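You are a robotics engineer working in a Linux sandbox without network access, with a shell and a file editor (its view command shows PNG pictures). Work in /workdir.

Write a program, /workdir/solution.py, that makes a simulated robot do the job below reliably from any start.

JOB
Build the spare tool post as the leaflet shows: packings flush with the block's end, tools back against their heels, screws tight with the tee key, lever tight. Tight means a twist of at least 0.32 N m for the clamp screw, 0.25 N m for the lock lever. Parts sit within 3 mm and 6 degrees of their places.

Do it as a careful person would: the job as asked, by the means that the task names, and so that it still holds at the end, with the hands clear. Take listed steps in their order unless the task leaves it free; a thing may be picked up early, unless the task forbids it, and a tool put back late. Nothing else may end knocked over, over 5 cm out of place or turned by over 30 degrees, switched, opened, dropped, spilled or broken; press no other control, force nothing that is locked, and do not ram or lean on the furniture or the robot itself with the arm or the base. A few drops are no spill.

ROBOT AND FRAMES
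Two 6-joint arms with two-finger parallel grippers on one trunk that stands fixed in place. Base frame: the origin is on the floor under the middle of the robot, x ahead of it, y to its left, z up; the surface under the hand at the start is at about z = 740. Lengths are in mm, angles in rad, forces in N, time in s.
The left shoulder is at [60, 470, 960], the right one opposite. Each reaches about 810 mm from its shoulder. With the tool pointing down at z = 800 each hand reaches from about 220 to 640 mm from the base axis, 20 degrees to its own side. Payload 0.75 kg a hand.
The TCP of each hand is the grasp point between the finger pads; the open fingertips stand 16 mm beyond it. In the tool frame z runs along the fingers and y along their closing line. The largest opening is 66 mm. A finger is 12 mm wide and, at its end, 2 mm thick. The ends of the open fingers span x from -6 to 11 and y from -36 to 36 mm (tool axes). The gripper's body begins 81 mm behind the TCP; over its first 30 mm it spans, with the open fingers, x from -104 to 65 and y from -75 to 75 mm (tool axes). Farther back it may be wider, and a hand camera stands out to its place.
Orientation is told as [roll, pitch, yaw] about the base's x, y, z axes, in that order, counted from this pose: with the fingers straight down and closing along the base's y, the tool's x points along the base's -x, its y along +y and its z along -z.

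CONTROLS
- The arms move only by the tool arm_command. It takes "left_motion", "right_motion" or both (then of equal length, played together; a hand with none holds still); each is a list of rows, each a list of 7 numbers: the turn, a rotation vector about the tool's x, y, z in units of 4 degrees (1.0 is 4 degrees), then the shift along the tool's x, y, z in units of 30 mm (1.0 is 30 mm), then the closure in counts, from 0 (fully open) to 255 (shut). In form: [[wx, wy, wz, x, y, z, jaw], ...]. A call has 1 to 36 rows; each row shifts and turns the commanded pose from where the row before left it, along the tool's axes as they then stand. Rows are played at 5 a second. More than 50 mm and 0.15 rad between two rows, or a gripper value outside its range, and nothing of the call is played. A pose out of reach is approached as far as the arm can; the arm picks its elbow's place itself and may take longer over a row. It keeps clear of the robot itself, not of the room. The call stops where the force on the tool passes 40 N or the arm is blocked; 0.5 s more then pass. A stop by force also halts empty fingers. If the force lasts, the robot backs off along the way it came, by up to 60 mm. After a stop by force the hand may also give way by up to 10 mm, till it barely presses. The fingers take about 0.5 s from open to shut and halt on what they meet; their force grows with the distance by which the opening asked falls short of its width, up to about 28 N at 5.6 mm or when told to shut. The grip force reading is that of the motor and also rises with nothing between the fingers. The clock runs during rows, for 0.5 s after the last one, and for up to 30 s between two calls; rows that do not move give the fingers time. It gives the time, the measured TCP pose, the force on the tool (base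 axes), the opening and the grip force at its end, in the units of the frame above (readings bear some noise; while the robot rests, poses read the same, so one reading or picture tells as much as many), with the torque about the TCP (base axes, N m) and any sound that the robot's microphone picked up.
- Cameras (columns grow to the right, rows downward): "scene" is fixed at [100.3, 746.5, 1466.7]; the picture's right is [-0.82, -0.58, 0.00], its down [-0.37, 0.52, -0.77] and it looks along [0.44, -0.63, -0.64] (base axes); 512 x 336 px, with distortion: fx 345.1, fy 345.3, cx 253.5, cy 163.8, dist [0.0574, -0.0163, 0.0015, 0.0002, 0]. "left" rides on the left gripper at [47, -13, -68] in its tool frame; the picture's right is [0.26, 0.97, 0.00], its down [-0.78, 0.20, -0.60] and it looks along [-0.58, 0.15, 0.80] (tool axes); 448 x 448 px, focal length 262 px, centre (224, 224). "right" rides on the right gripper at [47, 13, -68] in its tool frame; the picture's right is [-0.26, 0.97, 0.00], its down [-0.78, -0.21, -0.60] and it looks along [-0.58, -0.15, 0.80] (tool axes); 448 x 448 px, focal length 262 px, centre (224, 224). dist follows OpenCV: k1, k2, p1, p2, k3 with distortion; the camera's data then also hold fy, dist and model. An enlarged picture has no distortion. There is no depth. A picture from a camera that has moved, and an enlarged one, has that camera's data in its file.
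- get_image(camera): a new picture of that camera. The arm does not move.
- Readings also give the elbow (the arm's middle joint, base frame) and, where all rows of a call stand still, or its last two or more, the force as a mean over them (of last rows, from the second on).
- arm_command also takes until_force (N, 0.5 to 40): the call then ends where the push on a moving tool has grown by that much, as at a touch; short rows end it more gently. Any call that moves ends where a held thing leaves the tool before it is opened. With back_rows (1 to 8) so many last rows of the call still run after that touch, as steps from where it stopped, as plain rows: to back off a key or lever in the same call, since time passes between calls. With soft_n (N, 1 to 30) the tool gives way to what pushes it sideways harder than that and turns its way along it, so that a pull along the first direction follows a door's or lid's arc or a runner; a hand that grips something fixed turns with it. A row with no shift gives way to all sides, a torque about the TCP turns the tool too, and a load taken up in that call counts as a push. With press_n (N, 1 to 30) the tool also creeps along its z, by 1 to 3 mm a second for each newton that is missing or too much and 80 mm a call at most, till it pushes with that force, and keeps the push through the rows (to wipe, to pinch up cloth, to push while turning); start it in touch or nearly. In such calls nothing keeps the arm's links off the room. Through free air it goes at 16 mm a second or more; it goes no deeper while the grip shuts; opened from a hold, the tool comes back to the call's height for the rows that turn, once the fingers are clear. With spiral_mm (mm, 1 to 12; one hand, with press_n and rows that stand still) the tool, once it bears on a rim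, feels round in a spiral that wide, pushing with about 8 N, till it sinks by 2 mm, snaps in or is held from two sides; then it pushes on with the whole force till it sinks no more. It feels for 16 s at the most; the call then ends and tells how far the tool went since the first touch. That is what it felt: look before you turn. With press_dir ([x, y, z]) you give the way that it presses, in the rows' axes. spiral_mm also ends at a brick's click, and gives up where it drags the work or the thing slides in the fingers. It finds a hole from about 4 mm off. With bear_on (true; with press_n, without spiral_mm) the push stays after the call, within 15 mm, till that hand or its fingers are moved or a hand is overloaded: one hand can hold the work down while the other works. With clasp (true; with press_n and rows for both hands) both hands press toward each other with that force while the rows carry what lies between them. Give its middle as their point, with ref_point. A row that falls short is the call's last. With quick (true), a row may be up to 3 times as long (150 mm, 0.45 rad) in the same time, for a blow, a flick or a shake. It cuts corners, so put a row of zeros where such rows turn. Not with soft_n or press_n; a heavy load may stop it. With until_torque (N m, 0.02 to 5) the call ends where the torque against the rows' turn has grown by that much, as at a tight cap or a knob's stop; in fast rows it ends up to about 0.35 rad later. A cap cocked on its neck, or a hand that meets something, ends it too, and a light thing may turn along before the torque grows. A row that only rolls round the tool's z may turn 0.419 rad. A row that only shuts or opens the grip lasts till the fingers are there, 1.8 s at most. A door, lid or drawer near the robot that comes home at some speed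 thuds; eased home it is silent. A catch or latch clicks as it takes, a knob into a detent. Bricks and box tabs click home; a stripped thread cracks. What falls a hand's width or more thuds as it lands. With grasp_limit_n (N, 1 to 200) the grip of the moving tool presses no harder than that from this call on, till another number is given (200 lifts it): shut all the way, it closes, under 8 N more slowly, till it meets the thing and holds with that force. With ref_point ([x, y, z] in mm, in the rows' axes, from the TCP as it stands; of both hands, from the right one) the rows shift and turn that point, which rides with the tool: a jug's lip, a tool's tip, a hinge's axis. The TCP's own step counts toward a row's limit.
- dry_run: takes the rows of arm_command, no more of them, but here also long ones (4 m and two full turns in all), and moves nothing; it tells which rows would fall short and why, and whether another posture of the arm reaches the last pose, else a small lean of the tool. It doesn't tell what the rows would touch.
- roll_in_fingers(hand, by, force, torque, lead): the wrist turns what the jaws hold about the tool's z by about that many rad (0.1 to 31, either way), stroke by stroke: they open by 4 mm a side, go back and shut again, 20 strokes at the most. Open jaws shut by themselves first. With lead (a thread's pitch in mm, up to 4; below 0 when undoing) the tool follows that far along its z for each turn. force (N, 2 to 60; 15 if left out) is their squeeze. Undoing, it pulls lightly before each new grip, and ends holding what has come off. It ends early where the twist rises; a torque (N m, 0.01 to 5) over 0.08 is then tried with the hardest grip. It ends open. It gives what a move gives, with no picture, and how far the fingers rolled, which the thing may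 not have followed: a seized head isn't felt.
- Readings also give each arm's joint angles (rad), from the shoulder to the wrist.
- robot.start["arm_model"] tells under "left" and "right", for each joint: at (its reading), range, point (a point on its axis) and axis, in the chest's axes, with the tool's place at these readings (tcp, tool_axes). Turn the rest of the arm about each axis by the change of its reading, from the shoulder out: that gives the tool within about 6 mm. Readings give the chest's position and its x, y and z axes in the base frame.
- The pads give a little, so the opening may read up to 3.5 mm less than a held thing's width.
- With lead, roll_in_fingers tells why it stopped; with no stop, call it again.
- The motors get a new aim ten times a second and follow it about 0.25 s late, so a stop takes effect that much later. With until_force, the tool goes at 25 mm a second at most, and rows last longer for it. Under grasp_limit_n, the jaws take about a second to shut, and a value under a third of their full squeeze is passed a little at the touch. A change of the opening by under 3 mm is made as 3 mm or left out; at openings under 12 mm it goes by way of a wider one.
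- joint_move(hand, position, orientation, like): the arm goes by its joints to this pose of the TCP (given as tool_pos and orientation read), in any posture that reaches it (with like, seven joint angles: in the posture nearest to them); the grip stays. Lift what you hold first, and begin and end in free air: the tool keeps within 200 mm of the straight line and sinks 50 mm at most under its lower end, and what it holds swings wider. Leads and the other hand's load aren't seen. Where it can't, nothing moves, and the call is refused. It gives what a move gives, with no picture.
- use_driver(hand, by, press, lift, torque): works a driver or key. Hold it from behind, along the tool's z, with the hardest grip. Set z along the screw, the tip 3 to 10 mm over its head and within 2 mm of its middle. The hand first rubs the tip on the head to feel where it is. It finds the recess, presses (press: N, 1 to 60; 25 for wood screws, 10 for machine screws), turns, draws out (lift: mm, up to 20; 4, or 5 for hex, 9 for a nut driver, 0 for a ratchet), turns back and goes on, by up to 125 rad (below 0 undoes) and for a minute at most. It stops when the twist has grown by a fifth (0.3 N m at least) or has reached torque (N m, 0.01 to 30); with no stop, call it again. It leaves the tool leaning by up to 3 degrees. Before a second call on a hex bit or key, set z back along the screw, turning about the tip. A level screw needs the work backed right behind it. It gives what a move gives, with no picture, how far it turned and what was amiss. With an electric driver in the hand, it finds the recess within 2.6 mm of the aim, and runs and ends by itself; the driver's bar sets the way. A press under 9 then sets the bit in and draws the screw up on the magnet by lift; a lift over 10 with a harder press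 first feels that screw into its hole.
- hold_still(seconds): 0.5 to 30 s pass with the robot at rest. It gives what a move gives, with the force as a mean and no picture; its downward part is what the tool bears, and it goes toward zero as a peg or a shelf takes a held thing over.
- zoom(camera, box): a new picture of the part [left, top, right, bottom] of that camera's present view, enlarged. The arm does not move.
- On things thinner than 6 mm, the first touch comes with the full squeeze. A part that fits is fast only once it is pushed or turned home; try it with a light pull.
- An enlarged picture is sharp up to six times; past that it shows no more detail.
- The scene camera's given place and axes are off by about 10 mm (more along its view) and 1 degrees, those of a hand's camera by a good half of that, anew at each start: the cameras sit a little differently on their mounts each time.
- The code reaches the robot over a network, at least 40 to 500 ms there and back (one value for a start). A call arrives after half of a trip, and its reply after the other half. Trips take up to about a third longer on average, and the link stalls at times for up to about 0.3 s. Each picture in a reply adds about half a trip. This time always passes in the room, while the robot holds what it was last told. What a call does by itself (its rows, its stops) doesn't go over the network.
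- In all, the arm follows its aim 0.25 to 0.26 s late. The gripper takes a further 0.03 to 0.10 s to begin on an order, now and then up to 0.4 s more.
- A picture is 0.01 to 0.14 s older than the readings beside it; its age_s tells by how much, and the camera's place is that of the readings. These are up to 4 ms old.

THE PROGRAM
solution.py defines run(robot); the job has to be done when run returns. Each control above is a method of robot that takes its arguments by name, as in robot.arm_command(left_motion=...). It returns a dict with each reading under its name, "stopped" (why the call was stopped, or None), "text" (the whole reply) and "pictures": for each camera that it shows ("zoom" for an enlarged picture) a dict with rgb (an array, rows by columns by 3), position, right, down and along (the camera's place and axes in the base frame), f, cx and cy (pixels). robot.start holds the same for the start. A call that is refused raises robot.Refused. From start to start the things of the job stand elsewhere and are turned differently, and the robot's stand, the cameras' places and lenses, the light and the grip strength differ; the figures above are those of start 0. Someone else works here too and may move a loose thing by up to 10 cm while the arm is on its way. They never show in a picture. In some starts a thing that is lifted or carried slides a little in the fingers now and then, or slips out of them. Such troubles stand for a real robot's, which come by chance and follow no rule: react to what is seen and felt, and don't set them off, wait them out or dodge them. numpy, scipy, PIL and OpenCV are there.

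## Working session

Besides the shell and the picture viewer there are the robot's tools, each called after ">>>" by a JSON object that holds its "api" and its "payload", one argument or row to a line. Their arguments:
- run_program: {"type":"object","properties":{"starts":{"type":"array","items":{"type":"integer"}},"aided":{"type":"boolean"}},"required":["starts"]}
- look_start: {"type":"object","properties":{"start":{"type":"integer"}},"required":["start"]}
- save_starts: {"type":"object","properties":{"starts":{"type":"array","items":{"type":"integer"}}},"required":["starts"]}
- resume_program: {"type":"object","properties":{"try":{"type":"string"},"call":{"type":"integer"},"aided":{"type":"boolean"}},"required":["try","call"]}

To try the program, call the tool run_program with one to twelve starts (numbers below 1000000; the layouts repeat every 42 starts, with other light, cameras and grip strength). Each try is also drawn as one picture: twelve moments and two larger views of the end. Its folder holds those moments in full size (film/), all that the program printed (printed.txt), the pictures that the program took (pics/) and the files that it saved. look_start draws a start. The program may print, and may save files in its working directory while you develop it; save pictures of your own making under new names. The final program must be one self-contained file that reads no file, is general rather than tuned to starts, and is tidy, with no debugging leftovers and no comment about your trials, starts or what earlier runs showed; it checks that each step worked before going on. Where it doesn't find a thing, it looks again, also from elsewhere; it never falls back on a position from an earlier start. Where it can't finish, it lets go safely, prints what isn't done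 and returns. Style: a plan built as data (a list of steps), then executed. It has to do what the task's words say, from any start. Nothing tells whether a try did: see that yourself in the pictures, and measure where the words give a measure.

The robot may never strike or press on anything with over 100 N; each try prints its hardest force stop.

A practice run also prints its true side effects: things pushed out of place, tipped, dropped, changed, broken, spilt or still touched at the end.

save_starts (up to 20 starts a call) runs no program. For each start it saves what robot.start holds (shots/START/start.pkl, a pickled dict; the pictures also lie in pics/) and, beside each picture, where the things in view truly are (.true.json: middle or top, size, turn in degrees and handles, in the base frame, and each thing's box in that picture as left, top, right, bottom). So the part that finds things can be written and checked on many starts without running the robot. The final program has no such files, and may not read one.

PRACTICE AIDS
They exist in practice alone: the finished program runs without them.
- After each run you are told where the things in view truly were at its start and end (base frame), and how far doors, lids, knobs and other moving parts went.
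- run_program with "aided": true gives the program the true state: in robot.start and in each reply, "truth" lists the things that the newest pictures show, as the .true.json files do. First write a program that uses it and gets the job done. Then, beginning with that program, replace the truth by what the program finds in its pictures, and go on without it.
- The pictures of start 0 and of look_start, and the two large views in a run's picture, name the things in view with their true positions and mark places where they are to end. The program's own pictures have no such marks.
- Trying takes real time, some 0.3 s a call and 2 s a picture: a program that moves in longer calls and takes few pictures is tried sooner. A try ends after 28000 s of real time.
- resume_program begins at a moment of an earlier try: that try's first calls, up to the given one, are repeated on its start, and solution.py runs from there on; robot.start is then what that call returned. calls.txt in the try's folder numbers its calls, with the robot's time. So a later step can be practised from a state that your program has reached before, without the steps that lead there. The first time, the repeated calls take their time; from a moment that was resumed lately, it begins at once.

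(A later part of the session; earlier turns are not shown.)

```bash
cd /workdir && cat src/6_cell.py
```

```text
# ---------------------------------------------------------------- the work cell

SURVEY_SPOTS = [(-160, 420), (0, 430), (150, 380), (130, 170), (-10, 220), (-160, 220), (-150, 30)]


@dataclass(eq=False)
class Thing:
    kind: str
    pose: np.ndarray
    mounted: bool = False
    in_hand: np.ndarray = field(default_factory=lambda: np.eye(4))

    @property
    def shape(self):
        return SHAPES[self.kind]

    @property
    def middle(self):
        return apply(self.pose, self.shape.middle)


class Cell:
    """The two arms, and what is known of the things round them."""

    def __init__(self, robot):
        self.robot = robot
        self.arms = left, right = [Arm(robot, side) for side in SIDES]
        left.twin, right.twin = right, left
        self.slide, self.table, self.margins, self.key_yaw = None, None, None, None
        self.things, self.sightings = [], []
        self.fitted, self.sockets, self.fallen = {}, {}, set()

    @property
    def block(self):
        return self.all('block')[0]

    def move(self, thing, T):
        """Notes a thing's new pose.  What is fitted into the block goes with the block."""
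        if thing.kind == 'block':
            for part in self.fitted.values():
                if part.kind != 'lever':
                    part.pose = T @ inv(thing.pose) @ part.pose
        thing.pose = T

    def unfit(self, thing):
        thing.mounted, self.fitted = False, {place: t for place, t in self.fitted.items() if t is not thing}

    def on_stud(self, thing):
        return length((thing.pose - self.slide.pose)[:2, 3]) < 10

    def standing(self, *but):
        """All the things that are in no hand."""
        return [t for t in self.things if t not in but and all(t is not arm.held for arm in self.arms)]

    def obstacles(self, *but):
        return np.concatenate([apply(t.pose, t.shape.skin[0]) for t in self.standing(*but)] + [np.zeros((1, 3))])

    def view(self, arm, points=None, margin=1.25):
        view, other = arm.view(points, margin), arm.twin
        view.hands = view.blockers + [(gripper_shape(round(other.opening)), other.pose)]
        return self.aimed(view, None)

    def aimed(self, view, thing):
        """The view, with whatever is mounted or held as blockers of the sight on this thing."""
        view.blockers = view.hands + [(t.shape, t.pose) for t in self.standing(thing) if t.mounted]
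        view.blockers += [(a.held.shape, a.pose @ a.held.in_hand) for a in self.arms if a.held not in (None, thing)]
        return view

    # ---- moving about

    def home(self, arm):
        return pose(tool_axes(0.15 * SIDES[arm.side]), shoulder(arm.side) + [300, 50 * SIDES[arm.side], 60])

    def apart(self, arm, q):
        """The gap between the hands and forearms, with this arm at the joint angles q."""
        mine, theirs = arm.balls(q), arm.twin.balls(arm.twin.q)
        return (length(mine[:, None, :3] - theirs[:, :3]) - mine[:, 3:] - theirs[:, 3]).min()

    def free_way(self, arm, goal):
        """Joint readings from here to the goal, over whatever stands in between; None if there are none."""
        points, opening, other = self.obstacles(), max(arm.opening, OPEN * (1 - arm.jaw / 255)), arm.twin
        if other.held:
            points = np.concatenate([points, apply(other.pose, gripper_shape(round(other.opening)).skin[0]),
                                     apply(other.pose @ other.held.in_hand, other.held.shape.skin[0])])

        def gap_at(q):
            T = arm.true_pose(q)
            load = room(arm.held.shape, T @ arm.held.in_hand, points) if arm.held else np.inf
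            return min(load, trunk_gap(T), room(gripper_shape(round(opening)), T, points))

        first, last = (gap_at(q) - 2 for q in (arm.q, goal))
        for wanted, rise in itertools.product((22, 12, 6), (0, 40, 80, 130, 190, 260)):
            floor = min(forward(arm.side, q)[2, 3] for q in (arm.q, goal))
            tops = [q - np.eye(6)[1] * max(0, floor + rise - forward(arm.side, q)[2, 3]) / abs(leverage(arm.side, q)[1])
                    for q in (arm.q, goal)]
            way = joint_line(arm.side, arm.q, *tops, goal)
            if all(gap_at(q) > min(wanted, first + 2 * k, last + 2 * (len(way) - 1 - k)) for k, q in enumerate(way)):
                return way

    def open_jaw(self, arm, opening):
        """Sets an empty hand's opening for its next move, after drawing back to where there is room for it."""
        points = self.obstacles()
        back = next((b for b in range(0, 80, 20) if room(gripper_shape(round(opening)), arm.pose @ at(z=-b), points) > 8), 80)
        if back:
            arm.glide(arm.pose @ at(z=-back), step=10)
        arm.set_jaw(opening)

    def travel(self, arm, T, opening=OPEN):
        """Goes to a pose through free air; the other arm makes room if it has to."""
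        if not arm.held:
            self.open_jaw(arm, opening)
        if arm.jolted:
            arm.wake(arm.pose)
        for back in (0, 30, 60):
            if way := self.free_way(arm, arm.joints(T @ at(z=-back))):
                way += [arm.joints(T @ at(z=-b)) for b in range(back - 15, -1, -15)]
                self.make_room(arm, way)
                return arm.arrive(way)
        raise Trouble(f'the {arm.side} arm has no free way')

    def make_room(self, arm, way):
        other = arm.twin
        away = other.held or length(gap(other.pose, self.home(other))[3:]) < 30
        if not away and min(self.apart(arm, q) for q in way) < 20:
            self.travel(other, self.home(other))

    # ---- calibration

    def find_fingers(self, arm):
        """Measures where the camera sits from the fingers in its pictures."""
        arm.wake(pose(tool_axes(0.2 * SIDES[arm.side], 0.9), shoulder(arm.side) + [370, 110 * SIDES[arm.side], 140]))
        for _ in range(3):
            view = arm.view()
            view.camera, view.blockers, outline = arm.lens, [], finger_outline(arm.opening)
            starts = [view.slid(outline, at(*arm.lens[:3, 2] * depth), 40) for depth in range(-12, 13, 4)]
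            fit = max((refine(outline, T, belief(0.5, 5), [view], pivot=arm.lens[:3, 3]) for T in starts),
                      key=lambda f: f.score)
            if fit.score > 0.45:
                arm.lens = inv(fit.pose) @ arm.lens
                return
            arm.glide(arm.pose @ ry(-0.25))
        raise Trouble(f'the {arm.side} camera does not show its fingers')

    def find_slide(self, arm):
        """Looks for the green plate of the slide and returns the picture's best fit."""
        for x, y in ((480, 0), (480, 130), (480, -130), (600, 0), (380, 0)):
            T = arm.looking(np.array([x, y, TABLE]), 370, arm.azimuth((x, y)) / 2, 0.15)
            if arm.leeway(T) < 0:
                continue
            self.travel(arm, T)
            view, shape, fits = arm.view(), SHAPES['slide'], []
            for dx, dy in itertools.product((-70, 70), (-80, 20, 120)):
                start = view.slid(shape, at(x + dx, y + dy, TABLE + SLIDE_HEIGHT), 60, level=True)
                start = view.slid(shape, start, 16, level=True)
                fits.append(refine(shape, start, belief(4, 20), [view]))
            fit = max(fits, key=lambda f: f.score * min(f.points, 100))
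            if fit.score > 0.55 and fit.points > 60:
                return view, fit
        raise Trouble('the slide is not found')

    def note_slide(self, view, fit):
        """Adds a sighting of the slide, and solves for its place and the errors of both arms."""
        spread = np.linalg.inv(fit.information + belief(20, 100)) + np.linalg.inv(belief(0.05, 0.25))
        weight = np.linalg.cholesky(np.linalg.inv(spread)).T
        self.sightings.append((view.arm, view.q, view.arm.lens @ inv(view.camera) @ fit.pose, weight))
        spreads = np.array([1.5 * DEG] * 6 + [0.3 * DEG] * 2 + [0.25 * DEG] * 3 + [1.0] * 3)

        def residuals(x):
            errors = dict(zip(self.arms, x[4:].reshape(2, -1) * spreads))
            slide = at(x[0], x[1], TABLE + SLIDE_HEIGHT + x[2]) @ rz(x[3] * DEG)
            seen = [w @ gap(arm.true_pose(q, errors[arm]) @ T, slide) for arm, q, T, w in self.sightings]
            return np.concatenate(seen + [[x[2] / 0.3, x[3] / 10], x[4:]])

        x = np.concatenate([fit.pose[:2, 3], [0, 0]] + [arm.errors / spreads for arm in self.arms])
        x = least_squares(residuals, x, loss='soft_l1', f_scale=2.0, max_nfev=12).x
        for arm, errors in zip(self.arms, x[4:].reshape(2, -1) * spreads):
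            arm.errors = errors
        if self.slide is None:
            self.slide = Thing('slide', np.eye(4), mounted=True)
            self.things.append(self.slide)
        self.slide.pose = at(x[0], x[1], TABLE + SLIDE_HEIGHT + x[2]) @ rz(x[3] * DEG)

    def calibrate(self, arm):
        self.note_slide(*self.find_slide(arm))
        shape, centre = self.slide.shape, apply(self.slide.pose, (0, -20, 15))
        for swing, tilt, roll, distance in ((0, 10, 0, 270), (-35, 15, 0, 260), (0, 0, -50, 270), (0, 0, 50, 270),
                                            (40, 15, 0, 260), (25, 35, 0, 230), (0, 45, 0, 300), (-25, 35, 0, 230),
                                            (0, 20, 0, 210)):
            poses = [arm.looking(centre, distance, arm.azimuth(centre) + swing * DEG, (tilt + more) * DEG, roll * DEG)
                     for more in (0, 10, 20)]
            poses = [T for T in poses if arm.leeway(T) > 0.05 and T[2, 3] > TABLE + 150]
            if poses:
                self.travel(arm, poses[0])
                view = self.aimed(self.view(arm, apply(self.slide.pose, shape.corners), 1.1), self.slide)
                start = view.slid(shape, self.slide.pose, 40)
                fit = refine(shape, start, belief(2, 8), [view])
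                if fit.score > 0.5:
                    self.note_slide(view, fit)
        if sum(sighting[0] is arm for sighting in self.sightings) < 4:
            raise Trouble(f'the {arm.side} arm could not be calibrated')
        self.travel(arm, self.home(arm))

    # ---- finding things

    def look_from_above(self, arm, spot, distance, swing=0.0, least_tilt=0):
        """Brings the camera over a spot, as steeply as the arm and the things round it allow."""
        for farther, tilt in itertools.product((0, 50, 100), range(least_tilt, 70, 10)):
            T = arm.looking(spot, distance + farther, arm.azimuth(spot) + swing, tilt * DEG, pixel=(0, -0.42))
            if arm.leeway(T) > 0.05 and room(gripper_shape(66), T, self.obstacles()) > 20:
                self.travel(arm, T)
                return True
        return False

    def survey(self, shift=(0, 0), swing=0.0):
        """Pictures the whole table and finds all the loose things anew."""
        stud, views = self.slide.pose[:3, 3], []
        for arm in self.arms:
            for x, y in np.add(SURVEY_SPOTS, shift):
                if self.look_from_above(arm, stud + [x, -y * SIDES[arm.side], -SLIDE_HEIGHT], 310, swing):
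                    views.append(self.view(arm))
            self.travel(arm, self.home(arm))
        chart = Chart(views, stud[:2] + [-260, -620], stud[:2] + [450, 620], self.fallen)
        margins = CELL * cv2.distanceTransform(np.pad(chart.table, 1), cv2.DIST_L2, 3)[1:-1, 1:-1]
        self.table, self.margins = chart.places[margins > 30][::40], margins[margins > 30][::40]
        self.things = [t for t in self.things if t.mounted or t not in self.standing()]
        for kind in LIES:
            for _ in range(COUNTS.get(kind, 1) + 3):
                if len(self.all(kind)) == COUNTS.get(kind, 1) or (found := chart.pick_out(kind))[0] < 1.05:
                    break
                thing = Thing(kind, found[1])
                real = found[0] > 1.5 or kind == 'leaflet' or self.inspect(thing)
                chart.strike(kind, thing.pose if real else found[1], real)
                if real:
                    self.things.append(thing)

    def nearest_arm(self, point):
        """The arm that is nearest to a point, of those with an empty hand."""
        return min(self.arms, key=lambda arm: length(point - shoulder(arm.side)) + 1000 * bool(arm.held))

    def all(self, kind):
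        return [t for t in self.things if t.kind == kind]

    def inspect(self, thing):
        """Looks closely from two sides; tells whether the thing is there or close by, and corrects its pose."""
        T, reach = thing.pose, thing.shape.radius + 14
        for swings in ((-0.6, 0.6, 0), (0.9, 0.2, -0.3), (-0.9, -0.2, 0.3)):
            centre, views = apply(T, thing.shape.middle), []
            arm, least_tilt = self.nearest_arm(centre), 15 * (thing.kind == 'packing')
            for swing in swings:
                if len(views) < 2 and self.look_from_above(arm, centre, 150 + 1.3 * reach, swing, least_tilt):
                    views.append(self.view(arm, centre + reach * circle(8), 1.0))
            if not views:
                return T is thing.pose
            chart = Chart(views, centre[:2] - reach - 10, centre[:2] + reach + 10, self.fallen)
            for other in self.all(thing.kind):
                if other is not thing:
                    chart.strike(other.kind, other.pose)
            looks, T = chart.confirm(thing.kind, T)
            say('   look', thing.kind, round(looks, 2), P(T))
            if looks < 0.75 or looks > 1.12 and length(apply(T, thing.shape.middle) - centre) < 14:
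                break
        thing.pose = T if looks > 1 else thing.pose
        return looks > 1


def room(shape, T, points, floor=True):
    """The gap that a shape at T leaves to the table and to the points."""
    corners = apply(T, shape.corners)
    near = ((points > corners.min(0) - 25) & (points < corners.max(0) + 25)).all(1)
    return shape.distance(apply(inv(T), points[near])).min(initial=min(25, corners[:, 2].min() - TABLE) if floor else 25)


def joint_line(side, *corners):
    """Joint angles on straight lines between the corners, in steps that make a row."""
    way = []
    for a, b in zip(corners, corners[1:]):
        speed = jacobian(side, (a + b) / 2) @ (b - a)
        n = int(np.ceil(max(length(speed[3:]) / 28, length(speed[:3]) / 0.11, abs(b - a).max() / 0.13)))
        way += [a + (b - a) * k / n for k in range(1, n + 1)]
    return way or [corners[-1]]
```

```bash
cd /workdir && cat src/7_grasp.py src/9_zplan.py
```

```text
# ---------------------------------------------------------------- grasps, and how to get a thing from here to there

def flipped(poses, height):
    return poses + [T @ at(z=height) @ rx(np.pi) for T in poses]


SYMMETRIES = {'sleeve': flipped(turns(24), 48), 'ring': flipped(turns(1), 8), 'collar': flipped(turns(24), 28),
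              'washer': flipped(turns(24), 5), 'screw': turns(36), 'key': turns(2), 'block': turns(2)}

# Where a kind of thing may be pinched: the pose of the pinch (closing along its y), its width, and its cost.
PINCHES = {
    'sleeve': [(at(z=34), 18, 0)],
    'ring': [(T @ at(z=z), 54, z - 5) for T in turns(24)[:12] for z in (5, 7)],
    'block': [(at(z=36), 56, 0.3), (rz(QUARTER) @ at(z=32), 52, 0)],
    'packing': [(at(-35, 0, z), 12, 0) for z in (7, 10)] + [(at(x, 0, z), 12, z - 3) for x in (0, 33) for z in (3, 4, 5, 5.5, 6)]
               + [(at(-35.5, 0, 12.5) @ rz(QUARTER), 7, 2)],
    'tool': [(at(x, 0, z), 12, abs(x) / 60) for x, z in ((-40, 9), (-40, 10.5), (0, 7), (30, 7))],
    'screw': [(at(z=26), 13, 0)],
    'collar': [(at(z=19), 24, 0)],
    'washer': [(at(z=z), 28, z - 2.5) for z in (2.5, 3.5, 4.5)],
    'lever': [(T @ at(z=z), 30, 0) for T in turns(24)[:12] for z in (8, 19)]
             + [(HANDLE @ at(40) @ rx(k * np.pi / 12), 8.8, 40 + abs(np.sin(k * np.pi / 12)) * 8) for k in range(12)],
    'key': [(at(z=98), 14, 0)] + [(T @ at(z=z), 6, 0) for T in turns(6)[:3] for z in (20, 50)],
}
DEPTHS = {'key': 7, 'lever': 3}
RESTS = {'lever': (0, 1, 2), 'packing': (0, 1, 2), 'washer': [1]}
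SPARE, WIDE, LOOK = 10.0, 42.0, 45.0
LIFT, MOMENT = (at(z=22), at(z=45)), 3500


@functools.lru_cache(None)
def grasps(kind):
    """Tool poses in the thing's frame, with their widths and costs."""
    skin, found = SHAPES[kind].skin[0], []
    for (pinch, width, cost), flip, k in itertools.product(PINCHES[kind], turns(2), range(48)):
        G = pinch @ flip @ ry(k * np.pi / 24) @ at(z=DEPTHS.get(kind, 2)) @ at(*-TIP)
        gaps = (gripper_shape(width + 2).distance(apply(inv(G @ at(z=-back)), skin[::2])).min() for back in (0, 20))
        if G[2, 2] < (0.85 if kind in ('lever', 'packing', 'screw') else 0.2) and all(gap > 0 for gap in gaps):
            found.append((G, width, cost))
    return [np.array(column) for column in zip(*found)]


def strain(arm, way):
    """How awkward a run of tool poses is for an arm, which is least exact when stretched; infinite if it cannot."""
    way = np.array(way)
    T = way.reshape(-1, 4, 4)
    leeway, q = arm.leeway(T), inverse(arm.side, T)
    cost = np.where((leeway > 0.03) & (T[:, 2, 2] < -0.3), (0.3 / (abs(leeway) + 0.1)) ** 2 + (1.3 / q[:, 2]) ** 4, np.inf)
    swing = np.ptp(q.reshape(*way.shape[:-2], 6), axis=0).max(-1)
    return np.where(swing < 2.8, cost.reshape(way.shape[:-2]).max(0), np.inf)


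def skewed(tools, skew):
    """Tool poses turned about the vertical through their tips.  A light thing that is pinched so turns to fit."""
    turned = rz(skew) @ tools @ at(*TIP)
    turned[..., 3] = (tools @ at(*TIP))[..., 3]
    return turned @ at(*-TIP)


def opening_for(width, skew=0.0):
    return np.minimum(OPEN, width / np.cos(skew) + SPARE + 16 * abs(np.tan(skew)))


class Stance:
    """All the ways to hold a thing at one pose and through the motions in way: costs by arm, symmetry and grasp."""

    def __init__(self, cell, thing, T, way=LIFT, symmetries=None, skew=0.0, riders=()):
        self.cell, self.thing, self.way, self.skew, self.riders = cell, thing, way, skew, riders
        G, self.widths, costs = grasps(thing.kind)
        self.places = T @ np.array(symmetries or SYMMETRIES.get(thing.kind, turns(1)))
        self.tools, self.openings = skewed(self.places[:, None] @ G, skew), opening_for(self.widths, skew)
        lowest = (self.tools[..., 2, :3] @ gripper_shape(0).corners.T).min(2) + self.tools[..., 2, 3]
        lowest -= abs(self.tools[..., 2, 1]) * self.openings / 2
        above = lowest - min(TABLE, apply(T, thing.shape.corners)[:, 2].min()) > 0.7
        self.costs = np.full((2, *above.shape), np.inf)
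        for cost, arm in zip(self.costs, cell.arms):
            tools = self.tools[above]
            moved = [tools, tools @ at(z=-LOOK)] + [motion @ tools for motion in way]
            cost[above] = strain(arm, moved) + (costs + 0 * above)[above] / 2
            cost += 25 * (way is LIFT and WEIGHTS.get(thing.kind, 0) * length((T[:3, 3] - shoulder(arm.side))[:2]) > MOMENT)
        self.checked = set()

    def check(self, a, g):
        """Charges the best way with this arm and grasp for its closeness to other things, if that is not done yet."""
        s = self.costs[a, :, g].argmin()
        if (a, s, g) in self.checked:
            return True
        self.checked.add((a, s, g))
        T, points = self.tools[s, g], self.cell.obstacles(self.thing, *self.riders)
        loose = self.openings[g]
        poses = [(loose, T @ at(z=-back)) for back in (0, 15, 30)] + [(max(loose, WIDE), T @ at(z=-LOOK))]
        poses += [(self.widths[g], motion @ T) for motion in self.way]
        free = min(room(gripper_shape(round(opening)), U, points, floor=False) for opening, U in poses)
        self.costs[a, s, g] += 6 / (free + 0.5) if free > 0.8 else np.inf
        return False

    def verified(self):
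        """The checked cost of each arm and grasp."""
        for a, g in np.argwhere(self.costs.min(1) < np.inf):
            while self.costs[a, :, g].min() < np.inf and not self.check(a, g):
                pass
        return self.costs.min(1)

    def choice(self, a, g):
        return self.places[self.costs[a, :, g].argmin()]

    def is_possible(self, extra=0.0):
        """Checks the cheapest ways, with these extra costs, until one stands."""
        while (total := self.costs.min(1) + extra).min() < np.inf:
            if self.check(*np.unravel_index(total.argmin(), total.shape)):
                return True
        return False

    def best(self, extra=0.0):
        """The cheapest arm and grasp."""
        if not self.is_possible(extra):
            raise Unreachable(f'no hand can get at the {self.thing.kind}')
        return np.unravel_index((self.costs.min(1) + extra).argmin(), self.costs[:, 0].shape)


def free_spots(cell, thing):
    """Places on the table with room for a thing: one that suits each arm, and three that both reach."""
    corners = apply(LIES[thing.kind][0], thing.shape.corners)
    free = KDTree(cell.obstacles(thing)[:, :2]).query(cell.table[:, :2])[0] - length(corners[:, :2]).max()
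    reach, spots = np.array([length(cell.table - shoulder(side)) for side in SIDES]), []
    for cost in (*abs(reach - 420), *[reach.max(0)] * 3):
        taken = np.any([length(cell.table - spot) < 100 for spot in spots], 0)
        spots.append(cell.table[(cost + 5 * np.maximum(60 - free, 0) + 500 * taken + 2000 * (free < 12)).argmin()])
    return spots


def resting_poses(cell, thing):
    """Poses at which a thing may be set down."""
    lies = [LIES[thing.kind][k] for k in RESTS.get(thing.kind, [0])]
    return [at(*spot) @ T @ lie for spot in free_spots(cell, thing) for lie in lies
            for T in turns(1 if is_round(thing.kind) and lean(lie) < 0.1 else 12)]


def cheapest_chain(start, goals, stops, limit):
    """The first leg of the cheapest way to a goal, by up to two stops: arm, grasp and the stance to reach."""
    stances = goals + stops
    best = np.array([stance.costs.min(1) for stance in stances])
    while True:
        to_go = [np.where(np.arange(len(stances)) < len(goals), 0, np.inf)]
        for _ in range(2):
            holding = (best + to_go[-1][:, None, None]).min(0)
            to_go.append(np.where(to_go[0] == 0, 0, (best + holding).min((1, 2)) + 8))
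        here, chain = start, []
        for remaining in to_go[::-1]:
            sums = here.costs.min(1) + best + remaining[:, None, None]
            if sums.min() > limit:
                return None
            k, a, g = np.unravel_index(sums.argmin(), sums.shape)
            chain.append((here, stances[k], a, g))
            here = stances[k]
            if k < len(goals):
                break
        if all([stance.check(a, g) for *ends, a, g in chain for stance in ends]):
            _, end, a, g = chain[0]
            return a, g, end
        for _, stance, *_ in chain:
            best[stances.index(stance)] = stance.costs.min(1)


def plan_transfer(cell, thing, goals):
    """How to begin taking a thing to one of the goals: its stance, the arm, the grasp and the stance to reach."""
    start = Stance(cell, thing, thing.pose)
    if leg := cheapest_chain(start, goals, [], 12):
        return start, *leg
    stops = [Stance(cell, thing, T) for T in resting_poses(cell, thing)]
    for skew in (0, 14, -14, 28, -28, 42, -42, 56, -56, 70, -70):
        start = Stance(cell, thing, thing.pose, skew=skew * DEG) if skew else start
        if leg := cheapest_chain(start, goals, stops, 45):
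            return start, *leg
    raise Trouble(f'there is no way to take the {thing.kind} to its place')


# ---------------------------------------------------------------- the steps of the job

def calibrate(cell):
    cell.sightings.clear()
    for arm in cell.arms:
        cell.find_fingers(arm)
        cell.travel(arm, cell.home(arm))
    for arm in cell.arms:
        cell.calibrate(arm)


def bring_within_reach(cell):
    """Moves the parts that the finished post would shield from both hands."""
    block = cell.slide.pose @ at(z=8)
    post = [Thing('block', block), Thing('collar', block @ at(z=42))]
    post += [Thing(kind, block @ place @ on) for place in PACKING_PLACES
             for kind, on in (('packing', at()), ('tool', ON_PACKING))]
    for thing in cell.standing():
        if thing.kind in PINCHES and thing.kind != 'key' and length(thing.middle - cell.slide.middle) < 260:
            everything, cell.things = cell.things, [t for t in cell.things if t.kind not in PINCHES] + post
            stances = (Stance(cell, thing, thing.pose, skew=skew * DEG) for skew in (0, 28, -28, 56, -56))
            shielded = not any(stance.is_possible() for stance in stances)
            cell.things = everything
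            if shielded and cell.inspect(thing):
                move_aside(cell, thing)


def put_on_stud(cell, kind, base, height, hovers):
    seat, thing = cell.slide.pose @ at(z=height), locate(cell, kind)
    for _ in range(3):
        thing.pose = thing.pose @ max(SYMMETRIES[kind], key=lambda turn: np.trace((thing.pose @ turn)[:3, :3]))
        if length(gap(thing.pose, seat) * [0, 0, 25, 1, 1, 1]) < 4:
            thing.mounted = True
            return
        thing = thread_on(cell, thing, cell.all(base)[0], seat, hovers)
    raise Trouble(f'the {kind} is not on its seat')


def put_in_slot(cell, kind, slot):
    if kind == 'tool' and ('tool', slot) not in cell.fitted:
        put_in_slot(cell, 'packing', slot)
    if (kind, slot) not in cell.fitted:
        slide_in(cell, kind, slot, *ENTRIES[kind, slot])
    set_right(cell, slot, 1.1)


def put_in_screw(cell, number):
    if ('screw', number) in cell.fitted:
        examine(cell, cell.fitted['screw', number], cell.block)
    else:
        start_thread(cell, 'screw', number, cell.block, SCREW_HOLES[number], LEAD_IN)
    run_down(cell, cell.fitted['screw', number], SCREW_HOLES[number])


def put_on_lever(cell):
    if ('lever', 0) in cell.fitted:
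        lever = cell.fitted['lever', 0]
        examine(cell, lever, cell.slide, [lever.pose @ turn for turn in turns(18)])
    else:
        start_thread(cell, 'lever', 0, cell.slide, STUD_TOP * Z, LEVER_LEAD_IN)
    run_lever_down(cell, cell.fitted['lever', 0])


def tighten_lever(cell):
    put_on_lever(cell)
    if not any(pull_lever(cell, cell.fitted['lever', 0]) for _ in range(12)):
        raise Trouble('the lever does not get tight')


def clear_hands(cell):
    for arm in cell.arms:
        cell.travel(arm, cell.home(arm))


ENTRIES = {('packing', 0): (0, 0, 4), ('packing', 1): (20, 20, 4), ('tool', 0): (2.8, -0.4, 2.3), ('tool', 1): (8, 8, 2.3)}
PLAN = [
    ('calibrate the arms on the slide', calibrate),
    ('find the parts', Cell.survey),
    ('bring the parts within reach', bring_within_reach),
    ('put the sleeve on', put_on_stud, 'sleeve', 'slide', 0, [STUD_TOP + 3]),
    ('put the ring on', put_on_stud, 'ring', 'sleeve', 0, [STUD_TOP + 4, 51]),
    ('put the block on', put_on_stud, 'block', 'sleeve', 8, [96, 44]),
    *[(f'put {kind} {slot + 1} in', put_in_slot, kind, slot) for kind, slot in ENTRIES],
    *[(f'run screw {number + 1} down', put_in_screw, number) for number in range(4)],
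    *[(f'check slot {slot + 1}', set_right, slot, 1.9) for slot in (0, 1)],
    *[(f'look at the socket of screw {number + 1}', find_socket, number) for number in range(4)],
    *[(f'tighten screw {number + 1}', tighten, number) for number in range(4)],
    ('put the key back', stow_key),
    ('square the block', square_block),
    ('put the collar on', put_on_stud, 'collar', 'slide', 50.3, [STUD_TOP - 47]),
    ('put the washer on', put_on_stud, 'washer', 'slide', 78.6, [STUD_TOP - 75]),
    ('run the lever down', put_on_lever),
    ('tighten the lever', tighten_lever),
    ('take the hands away', clear_hands),
]
ATTEMPTS = 4


def back_out(cell, arm):
    """Frees a hand, and what it holds, from whatever they are close to."""
    arm.rows, points = [], cell.obstacles()
    if not arm.held:
        arm.grip(arm.opening + 6 * (arm.jaw > 250 and arm.opening > 2))
    load = room(arm.held.shape, arm.pose @ arm.held.in_hand, points) if arm.held else np.inf
    if min(load, room(gripper_shape(round(arm.opening)), arm.pose, points)) < 8:
        way_out = at(z=LOOK) @ arm.pose if arm.way_out is None else arm.way_out
        arm.glide(way_out if arm.held else arm.pose @ at(z=-LOOK), step=6, free=False)


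def lay_down(cell, arm):
    """Lays the held thing on the table: as it is meant to rest if the grasp allows that, else as it is held."""
    thing, points = arm.held, cell.obstacles()
    as_held = resting(thing.kind, pose(arm.pose @ thing.in_hand))
    for places in ([T @ turn for T in resting_poses(cell, thing) for turn in SYMMETRIES.get(thing.kind, turns(1))],
                   [at(*spot) @ turn @ as_held for spot in free_spots(cell, thing) for turn in turns(12)]):
        tools = np.array(places) @ inv(thing.in_hand)
        costs = strain(arm, [tools, at(z=30) @ tools])
        for T in tools[costs.argsort()[:min(100, (costs < np.inf).sum())]]:
            if room(gripper_shape(round(arm.width + SPARE)), T, points) > 0.5:
                cell.travel(arm, at(z=30) @ T)
                arm.glide(T, step=6, free=False)
                return let_go(arm)
    raise Trouble(f'there is no place to lay the {thing.kind} down')


def recover(cell, keep_key):
    """Brings both arms back to where any step can begin."""
    for arm in cell.arms:
        if arm.held and arm.held.mounted or arm.held and arm.held is arm.twin.held:
            let_go(arm)
        back_out(cell, arm)
    for arm in cell.arms:
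        if arm.held and arm.held.kind != 'key':
            lay_down(cell, arm)
        elif arm.held and not keep_key:
            stow_key(cell)
    for arm in cell.arms:
        if not arm.held:
            cell.travel(arm, cell.home(arm))


def attempt(action, *arguments):
    """Tells whether an action went through; prints the reason if not."""
    try:
        action(*arguments)
        return True
    except Exception as trouble:
        print(f'{trouble}')
        say('   TROUBLE', traceback.format_exc())
        return False


def release(cell):
    for arm in cell.arms:
        if arm.held:
            arm.rows = []
            let_go(arm)


def execute(cell, plan):
    for number, (name, action, *arguments) in enumerate(plan):
        say('#####', name)
        for tries_left in reversed(range(ATTEMPTS)):
            if attempt(action, cell, *arguments):
                break
            if not any(attempt(recover, cell, tries_left > 0) for _ in range(3)):
                attempt(release, cell)
                attempt(recover, cell, False)
        else:
            print('Not done:', '; '.join(step[0] for step in plan[number:]))
            return
        keep(cell, PLAN.index(plan[number]))
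    print('The tool post is built.')


def run(robot):
    execute(Cell(robot), PLAN)
```

```bash
cd /workdir && cat src/8_handle.py
```

```text
# ---------------------------------------------------------------- taking, gauging and putting

def close_on(cell, arm, thing, T, g, skew=0.0):
    """Shuts the fingers on a thing that is at T, with its grasp g."""
    G, width = (column[g] for column in grasps(thing.kind)[:2])
    opening = opening_for(width, skew)
    cell.travel(arm, skewed(T @ G, skew) @ at(z=-LOOK), max(WIDE, opening))
    view = cell.aimed(cell.view(arm, apply(T, thing.shape.corners), 1.4), thing)
    start = view.slid(thing.shape, T, 4 * view.scale(T[:3, 3]), level=True)
    fit = refine(thing.shape, start, belief((0.7, 0.7, 3), (2, 2, 1)), [view], pivot=apply(start, thing.shape.middle))
    if fit.score < 0.3:
        raise Trouble(f'the {thing.kind} is not where it was')
    thing.pose, tool = fit.pose, skewed(fit.pose @ G, skew)
    arm.grip(opening)
    for back in (7, 0):
        arm.glide(tool @ at(z=-back), step=8)
        arm.settle(tool @ at(z=-back), sideways=1.2, height=1.0)
    arm.grip(0, grasp_limit_n=200)
    if skew:
        arm.grip(0)
    arm.held, arm.grasp, arm.width, thing.in_hand = thing, g, width, inv(G)
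    arm.check_hold()


def take(cell, stance, a, g):
    """Lifts a thing out of its stance, and off the stud if it is on it."""
    arm, thing = cell.arms[a], stance.thing
    close_on(cell, arm, thing, stance.choice(a, g), g, stance.skew)
    threaded = cell.slide.pose[2, 3] + STUD_TOP - apply(thing.pose, thing.shape.corners)[:, 2].min()
    arm.way_out = at(z=max(45, cell.on_stud(thing) * (threaded + 10))) @ arm.pose
    arm.glide(arm.way_out, step=8, free=False)
    arm.check_hold()
    return arm


def let_go(arm, back=LOOK):
    if arm.held is not arm.twin.held:
        arm.held.pose = arm.pose @ arm.held.in_hand
    arm.held = None
    T = arm.pose
    arm.queue(arm.aim(arm.q, 0))
    arm.grip(opening_for(arm.width))
    arm.glide(T @ at(z=-back), step=8, free=False)


def find_in_hand(arm, views):
    """Measures how the held thing sits between the fingers, where it may have turned or slid."""
    thing, best = arm.held, None
    arm.check_hold()
    for turn, slide in ((0, 0), (0, 5), (0.2, 0), (-0.2, 0), (0, 10), (0.4, 0), (-0.4, 0)):
        start = at(z=-slide) @ arm.pose @ about(TIP, ry(turn)) @ thing.in_hand
        prior = belief((2, 6, 2), (3, 1.5, 3), arm.pose)
        fit = refine(thing.shape, start, prior, views, (10, 7, 5, 3, 2, 1.3, 1), apply(arm.pose, TIP))
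        best = fit if best is None or fit.score > best.score + 0.03 else best
        if best.score > 0.6:
            break
    if best.score < 0.25:
        raise Trouble(f'the {thing.kind} is not seen in the fingers')
    thing.pose, thing.in_hand = best.pose, inv(arm.pose) @ best.pose


def set_down(cell, arm, T):
    thing = arm.held
    cell.travel(arm, at(z=30) @ T @ inv(thing.in_hand))
    find_in_hand(arm, [cell.aimed(cell.view(arm, apply(arm.pose @ thing.in_hand, thing.shape.corners), 1.5), thing)])
    for height in (6, -1):
        arm.glide(at(z=height) @ T @ inv(thing.in_hand), step=6, free=height > 0)
    let_go(arm)
    thing.pose = T


def move_aside(cell, thing):
    """Sets a loose thing down on a free part of the table."""
    start, a, g, end = plan_transfer(cell, thing, [Stance(cell, thing, T) for T in resting_poses(cell, thing)])
    set_down(cell, take(cell, start, a, g), end.choice(a, g))


def covering(cell, thing):
    """A loose part that lies on this thing, or None."""
    for other in cell.standing(thing):
        if other.kind in PINCHES and not other.mounted and other.middle[2] > thing.middle[2] + 2:
            if room(thing.shape, thing.pose, apply(other.pose, other.shape.skin[0]), floor=False) < 2.5:
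                return other


def is_there(cell, thing):
    """Looks closely at a loose thing, on the table or on the post, and corrects its pose."""
    if thing.middle[2] < cell.slide.pose[2, 3] or length((thing.middle - cell.slide.pose[:3, 3])[:2]) > 80:
        return cell.inspect(thing)
    fallen = [pose(thing.pose, apply(cell.slide.pose, z * Z)) for z in range(0, 97, 6) if cell.on_stud(thing)]
    with contextlib.suppress(Missing):
        examine(cell, thing, cell.slide, fallen)
        return True
    return False


def locate(cell, kind):
    """A loose thing of this kind, freshly looked at."""
    for shift, swing in (((0, 0), 0.0), ((40, -50), 0.5), ((-20, 50), -0.5), (None, None)):
        loose = [t for t in cell.all(kind) if not t.mounted]
        thing = min(loose, key=lambda t: length(t.middle - cell.slide.middle) / 100 - t.middle[2], default=None)
        if thing and is_there(cell, thing):
            return thing
        if shift:
            cell.survey(shift, swing)
    raise Trouble(f'no {kind} is found')


def fetch(cell, thing, goals):
    """Gets a thing into a hand so that it can go to one of its goals; returns the arm and the pose to go to."""
    if (other := covering(cell, thing)) and cell.inspect(other):
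        move_aside(cell, other)
        thing = locate(cell, thing.kind)
    for _ in range(4):
        start, a, g, end = plan_transfer(cell, thing, stances := goals(thing))
        arm = take(cell, start, a, g)
        if end in stances:
            return arm, end.choice(a, g)
        set_down(cell, arm, end.choice(a, g))
        if not cell.inspect(thing):
            break
    raise Trouble(f'the {thing.kind} could not be taken the right way round')


def meetings(cell, thing, giver, hold, width, costs):
    """Ways to pass a thing that the giver holds with this grasp, the best first: its pose and the taker's grasp."""
    (G, _, _), points = grasps(thing.kind), cell.obstacles()
    skin = apply(hold, gripper_shape(round(width + SPARE)).skin[0])
    wanted = [g for g in np.flatnonzero(costs < np.inf) if all(
        room(gripper_shape(WIDE), G[g] @ at(z=-back), skin, floor=False) > 7 for back in (0, 20, LOOK))]
    places = np.array([at(x, y, z) @ turn for x in (410, 480) for y in range(-210, 211, 70) for z in (830, 910)
                       for turn in turns(24)])
    ease = strain(giver, [places @ hold, places @ hold @ at(z=-LOOK)])
    ease += 2 * (length(places[:, :2, 3] - cell.slide.middle[:2]) < 130) + places[:, 2, 3] / 200
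    places, ease = places[ease < np.inf], ease[ease < np.inf]
    totals = {g: ease + costs[g] + strain(giver.twin, [places @ G[g], places @ G[g] @ at(z=-LOOK)]) for g in wanted}
    for g in sorted(totals, key=lambda g: totals[g].min()):
        for T in places[totals[g].argsort()[:min(30, (totals[g] < np.inf).sum())]]:
            if min(room(thing.shape, T, points), *[room(gripper_shape(WIDE), T @ H, points) for H in (hold, G[g])]) > 20:
                yield T @ hold, g
                break


def hand_over(cell, giver, costs, then=None):
    """Passes the held thing to the other hand, with the cheapest grasp from which it can then be passed back."""
    taker, thing = giver.twin, giver.held
    G, widths, _ = grasps(thing.kind)
    for T, g in meetings(cell, thing, giver, inv(thing.in_hand), giver.width, costs):
        if then is None or any(meetings(cell, thing, taker, G[g], widths[g], then)):
            cell.travel(giver, T)
            close_on(cell, taker, thing, giver.pose @ thing.in_hand, g)
            let_go(giver, 70)
            taker.check_hold()
            return taker
    raise Trouble(f'the hands cannot pass the {thing.kind}')


def regrip(cell, arm, costs):
    """Passes the held thing from hand to hand until the best arm has it, by costs for each arm and grasp."""
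    a = costs.min(1).argmin()
    if costs[cell.arms.index(arm), arm.grasp] < np.inf:
        return arm
    if arm is cell.arms[a]:
        arm = hand_over(cell, arm, np.zeros(costs.shape[1]), costs[a])
    return hand_over(cell, arm, costs[a])


def watch(cell, arm, points):
    """Brings the other hand's camera to where it sees these points, across this hand's line of sight."""
    other, centre, options = arm.twin, points.mean(0), []
    sight = unit((centre - (arm.pose @ arm.lens)[:3, 3])[:2])
    blockers = [(gripper_shape(round(arm.opening)), arm.pose)] + [(t.shape, t.pose) for t in cell.things if t.mounted]
    poses = [other.looking(centre, distance, other.azimuth(centre) + swing * DEG, tilt * DEG, pixel=(0, -0.36))
             for distance, swing, tilt in itertools.product((230, 290), range(-75, 76, 15), (25, 40, 55))]
    for k, T in enumerate([other.pose] + poses):
        camera = T @ other.lens
        eye, (x, y, z) = camera[:3, 3], apply(inv(camera), centre)
        if other.leeway(T) > 0.03 and abs(x) < 0.3 * z and -0.55 * z < y < -0.2 * z and z < 300:
            hidden = np.any([shape.hides(apply(inv(U), eye), apply(inv(U), points)) for shape, U in blockers], 0).mean()
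            ray = unit(centre - eye)
            cost = 3 * hidden + 1.5 * (unit(ray[:2]) @ sight) ** 2 + 2 * (ray[2] + 0.5) ** 2 + z / 500 - 0.3 * (k == 0)
            options.append((cost, k, T))
    for _, k, T in sorted(options):
        if k == 0 and other.jaw == 0:
            return
        if cell.apart(other, other.joints(T)) > 35 and room(gripper_shape(66), T, cell.obstacles()) > 20:
            cell.open_jaw(other, OPEN)
            way = cell.free_way(other, other.joints(T))
            if way and min(cell.apart(other, q) for q in way) > 15:
                return other.arrive(way)
    raise Trouble('the other hand finds no place to watch from')


def anchor(cell, views, base):
    """Corrects each view's camera so that the base is seen where it is known to be."""
    for view in views:
        prior = belief(0.3, 1.5)
        fit = refine(base.shape, base.pose, prior, [cell.aimed(view, base)], (8, 5, 3, 2, 1.3, 1), view.target)
        if fit.score > 0.3 and fit.points > 15:
            view.camera = base.pose @ inv(fit.pose) @ view.camera


def remeasure(cell, views, thing, guesses=()):
    """Fits a mounted thing anew, from its last pose and from the guesses; tells whether it was seen clearly."""
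    views = [cell.aimed(view, thing) for view in views]
    fits = [refine(thing.shape, T, belief((0.7, 0.7, 3), (2, 2, 1.5)), views, (10, 7, 5, 3, 2, 1.3, 1),
                   apply(T, thing.shape.middle)) for T in (thing.pose, *guesses)]
    fit = max(fits, key=lambda f: f.score)
    if fit.score > 0.4:
        cell.move(thing, fit.pose)
    return fit.score > 0.4


def gauge(cell, arm, thing, base, guesses=()):
    """Measures a thing against its base with both cameras, and returns their views."""
    held = thing is arm.held
    skin = thing.shape.skin[0]
    points = apply(arm.pose @ thing.in_hand if held else thing.pose, skin[length(skin) < 70])
    watch(cell, arm, points[::len(points) // 24])
    points = np.concatenate([points, apply(cell.slide.pose, 36 * circle(8)), *[apply(T, thing.shape.corners) for T in guesses]])
    views = [cell.view(a, points, 1.1) for a in cell.arms]
    for view in views:
        view.target = points.mean(0)
    anchor(cell, views, cell.slide)
    if base is not cell.slide and remeasure(cell, views, base):
        anchor(cell, views, base)
    if held:
        find_in_hand(arm, [cell.aimed(view, thing) for view in views])
    elif not remeasure(cell, views, thing, guesses):
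        raise Missing(f'the {thing.kind} is not seen in its place')
    return views


def examine(cell, thing, base, guesses=()):
    """Brings both cameras to a thing on the post and measures it.  If it is gone, it no longer counts as fitted."""
    arm = cell.nearest_arm(thing.middle + 5 * (thing.middle - cell.slide.pose[:3, 3]) * Y)
    for swing in (0, 0.5, -0.5):
        if cell.look_from_above(arm, thing.middle, 200, swing, 30):
            with contextlib.suppress(Missing):
                return gauge(cell, arm, thing, base, guesses)
    cell.unfit(thing)
    raise Missing(f'the {thing.kind} is not on the post')


def bring(arm, T, tip=(0, 0, 0), **tolerances):
    """Moves the held thing to a pose through free air, taking most care of its point tip."""
    goal = T @ inv(arm.held.in_hand)
    if arm.leeway(goal) < -0.08:
        raise Trouble(f'the {arm.held.kind} sits too askew in the fingers')
    if length(gap(goal, arm.pose) * [50, 50, 50, 1, 1, 1]) > 5:
        arm.glide(goal, step=8)
    arm.settle(goal, apply(arm.held.in_hand, tip), **tolerances)


def shift(cell, thing, motion, riders=()):
    """Takes hold of a thing on the post and moves it a little, with whatever rides on it."""
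    stance = Stance(cell, thing, thing.pose, [motion], turns(1), riders=riders)
    a, g = stance.best(np.where(stance.widths < 10 * len(riders), np.inf, 0))
    arm = cell.arms[a]
    close_on(cell, arm, thing, thing.pose, g)
    arm.glide(motion @ arm.pose, step=2, free=False)
    let_go(arm)
    return arm


def feel_in(arm, T):
    """Presses the held thing toward a pose, in growing circles; tells whether it has sunk there."""
    for offsets in ([0 * X], *[radius * circle(12) for radius in (1.3, 2.6, 4, 5.5)]):
        arm.glide(*[at(*offset) @ T @ inv(arm.held.in_hand) for offset in offsets], step=3, free=False)
        say('   entry', gap(T, arm.pose @ arm.held.in_hand)[3:], FT(arm)[0])
        if (arm.pose @ arm.held.in_hand)[2, 3] < T[2, 3] + 7:
            return True
    return False


def line_up(cell, arm, base, aim, slack):
    """Brings the held thing to the pose aim(), by what the cameras show."""
    for _ in range(4):
        gauge(cell, arm, arm.held, base)
        off = gap(aim(), arm.held.pose)
        bring(arm, aim(), height=0.8)
        say('   lined', arm.held.kind, off[:3] / DEG, off[3:], 'left', gap(aim(), arm.pose @ arm.held.in_hand)[3:])
        if (abs(off) < np.multiply(slack, [DEG] * 3 + [1] * 3)).all():
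            return


def thread_on(cell, thing, base, seat, hovers):
    """Lowers a part over the stud onto its seat, lining it up at each of the hovering heights."""
    arm, seat = fetch(cell, thing, lambda t: [Stance(cell, t, seat, [at(z=h) for h in (hovers[-1] / 2, *hovers)])])
    thing, seat[:2, 3] = arm.held, base.pose[:2, 3]
    cell.travel(arm, at(z=hovers[0] + 6) @ seat @ inv(thing.in_hand))
    for hover, below in zip(hovers, [*hovers[1:], 0]):
        for _ in range(3):
            line_up(cell, arm, cell.slide, lambda: at(z=hover) @ seat, (3, 3, 3, 3, 3, 20))
            if feel_in(arm, at(z=hover - 15) @ seat):
                break
        else:
            raise Trouble(f'the {thing.kind} does not go on')
        arm.glide(at(z=below + 2 * (below > 0)) @ seat @ inv(thing.in_hand), step=6, free=False)
    gauge(cell, arm, thing, cell.slide)
    say('   seated', G(thing.pose, seat), FT(arm)[0])
    if thing.pose[2, 3] > seat[2, 3] + 4:
        wiggle = [at(z=-4) @ seat @ rz(turn * DEG) @ inv(thing.in_hand) for turn in (0, 5, -5, 10, -10, 0)]
        arm.glide(*wiggle, step=3, turn=0.04, free=False)
    let_go(arm)
    gauge(cell, arm, thing, cell.slide, [seat])
    say('   released', G(thing.pose, seat), tr(thing.kind, thing.middle))
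    return thing


def easiest(cell, thing, ways, opening, margin=2.0):
    """Of several ways, each a list of tool poses, the one that an arm takes most easily; and that arm."""
    points = cell.obstacles(thing)
    costs = [(float(strain(arm, way)), a, k) for a, arm in enumerate(cell.arms) for k, way in enumerate(ways)]
    for cost, a, k in sorted(costs):
        if cost < np.inf and all(room(gripper_shape(opening), T, points) > margin for T in ways[k]):
            return cell.arms[a], k
    raise Unreachable(f'no hand can get at the {thing.kind}')


def place_in_slot(cell, kind, slot):
    """Where a packing belongs, or a tool against the heel of its packing: x is toward the tool's tip, y outward."""
    place = cell.block.pose @ PACKING_PLACES[slot]
    if kind == 'packing':
        return place
    return place @ at(apply(inv(place), cell.fitted['packing', slot].pose[:3, 3])[0]) @ ON_PACKING


def slide_in(cell, kind, slot, entry, end, lift):
    """Brings a packing or a tool into its slot from the side.  It enters, and ends, so far ahead of its place."""
    def seat(x, y, z):
        return place_in_slot(cell, kind, slot) @ at(x, y, z)

    outward = [at(y=y * (1, -1)[slot]) for y in (13, 26)]
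    arm, _ = fetch(cell, locate(cell, kind), lambda t: [Stance(cell, t, seat(entry, 0, lift), outward)])
    thing = arm.held
    cell.travel(arm, seat(entry, 28, lift + 3) @ inv(thing.in_hand))
    for _ in range(3):
        line_up(cell, arm, cell.block, lambda: seat(entry, 17, lift), (3, 1.2, 2, 3, 20, 2))
        arm.glide(seat(entry, 1, lift) @ inv(thing.in_hand), step=3, free=False)
        views = gauge(cell, arm, thing, cell.block)
        if kind == 'tool' and not remeasure(cell, views, cell.fitted['packing', slot]):
            break
        say('   inside', G(thing.pose, seat(entry, 1, lift)))
        if length(gap(seat(entry, 1, lift), thing.pose)[3:]) < 4:
            bring(arm, seat(end, 0.2, lift / 2), tries=3, free=False)
            arm.glide(seat(end, 0.2, -0.7) @ inv(thing.in_hand), step=2, free=False)
            thing.mounted, cell.fitted[kind, slot] = True, thing
            return let_go(arm)
        arm.glide(at(y=(1, -1)[slot] * 12) @ arm.pose, step=3, free=False)
    raise Trouble(f'the {kind} does not go into its slot')


def push_flush(cell, packing, short):
    """Pushes a packing on with one fingertip until the other one meets the block's end."""
    ways = [[cell.block.pose @ at(-26 - back, -15, 12.4) @ tool_axes(0, tilt * DEG) @ at(2.1, 0, -16)
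             for back in (short + 12, short + 4, 3)] for tilt in range(35, 70, 5)]
    arm, k = easiest(cell, packing, ways, 14)
    cell.travel(arm, ways[k][0], 14)
    before = cell.block.pose
    gauge(cell, arm, packing, cell.block)
    _, near, end = cell.block.pose @ inv(before) @ ways[k]
    arm.glide(near, step=5)
    arm.settle(near, height=0.6)
    arm.glide(at(4) @ end, step=2.5, free=False)
    arm.glide(at(-20, 0, 15) @ end, free=False)
    return arm


def push_to_heel(cell, tool, short):
    """Takes a tool by the last of its shank and slides it back toward its packing's heel."""
    holds = [at(32, 0, 8) @ tool_axes(np.pi, tilt * DEG) @ at(2.1, 0, -16) for tilt in range(35, 70, 5)]
    arm, k = easiest(cell, tool, [[tool.pose @ at(x) @ H for x in (12, 0, -short)] for H in holds], 18, 1.0)
    cell.travel(arm, tool.pose @ at(12) @ holds[k], 20)
    gauge(cell, arm, tool, cell.block)
    arm.glide(tool.pose @ holds[k], step=4)
    arm.settle(tool.pose @ holds[k])
    arm.grip(0, grasp_limit_n=18)
    short = apply(inv(place_in_slot(cell, 'tool', 1)), tool.pose[:3, 3])[0]
    arm.glide(at(*-short * tool.pose[:3, 0]) @ arm.pose, step=2, free=False)
    arm.grip(20)
    arm.glide(at(-20, 0, 15) @ arm.pose, free=False)
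    return arm


def misplacement(cell, kind, slot):
    """How far a part lies ahead of its place in a slot, how far outward and how it is turned; and the worst of these."""
    turn, ahead, outward = gap(inv(place_in_slot(cell, kind, slot)) @ cell.fitted[kind, slot].pose, np.eye(4))[2:5]
    ahead = max(ahead, 0) if kind == 'tool' else ahead
    say('   off', kind, slot, np.array([ahead, outward, turn / DEG]), parts())
    return ahead, outward, turn, max(abs(ahead), 0.75 * abs(outward), abs(turn) / (2.3 * DEG))


def set_right(cell, slot, slack):
    """Measures the packing and the tool in a slot, and moves them until they are in their places."""
    things = [cell.fitted[kind, slot] for kind in ('tool', 'packing') if (kind, slot) in cell.fitted]
    views = examine(cell, things[0], cell.block)
    for _ in range(5):
        if len(things) > 1 and not remeasure(cell, views, things[1]):
            examine(cell, things[1], cell.block)
        thing = next((t for t in things if misplacement(cell, t.kind, slot)[3] > slack), None)
        if thing is None:
            return
        (ahead, outward, turn, worst), place = misplacement(cell, thing.kind, slot), place_in_slot(cell, thing.kind, slot)
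        try:
            if slot == 1 and ahead > slack and thing is things[0]:
                arm = (push_to_heel if thing.kind == 'tool' else push_flush)(cell, thing, ahead)
            else:
                arm = shift(cell, thing, place @ inv(place @ at(ahead, outward) @ rz(turn)), things[:things.index(thing)])
        except Unreachable:
            if worst < 2.9:
                return
            raise
        place = place_in_slot(cell, things[0].kind, slot)
        views = gauge(cell, arm, things[0], cell.block, [place @ at(x * np.sign(ahead)) for x in np.arange(0, abs(ahead), 3)])
        slack += 0.3
    raise Trouble('the parts in the slot do not come to their places')
```

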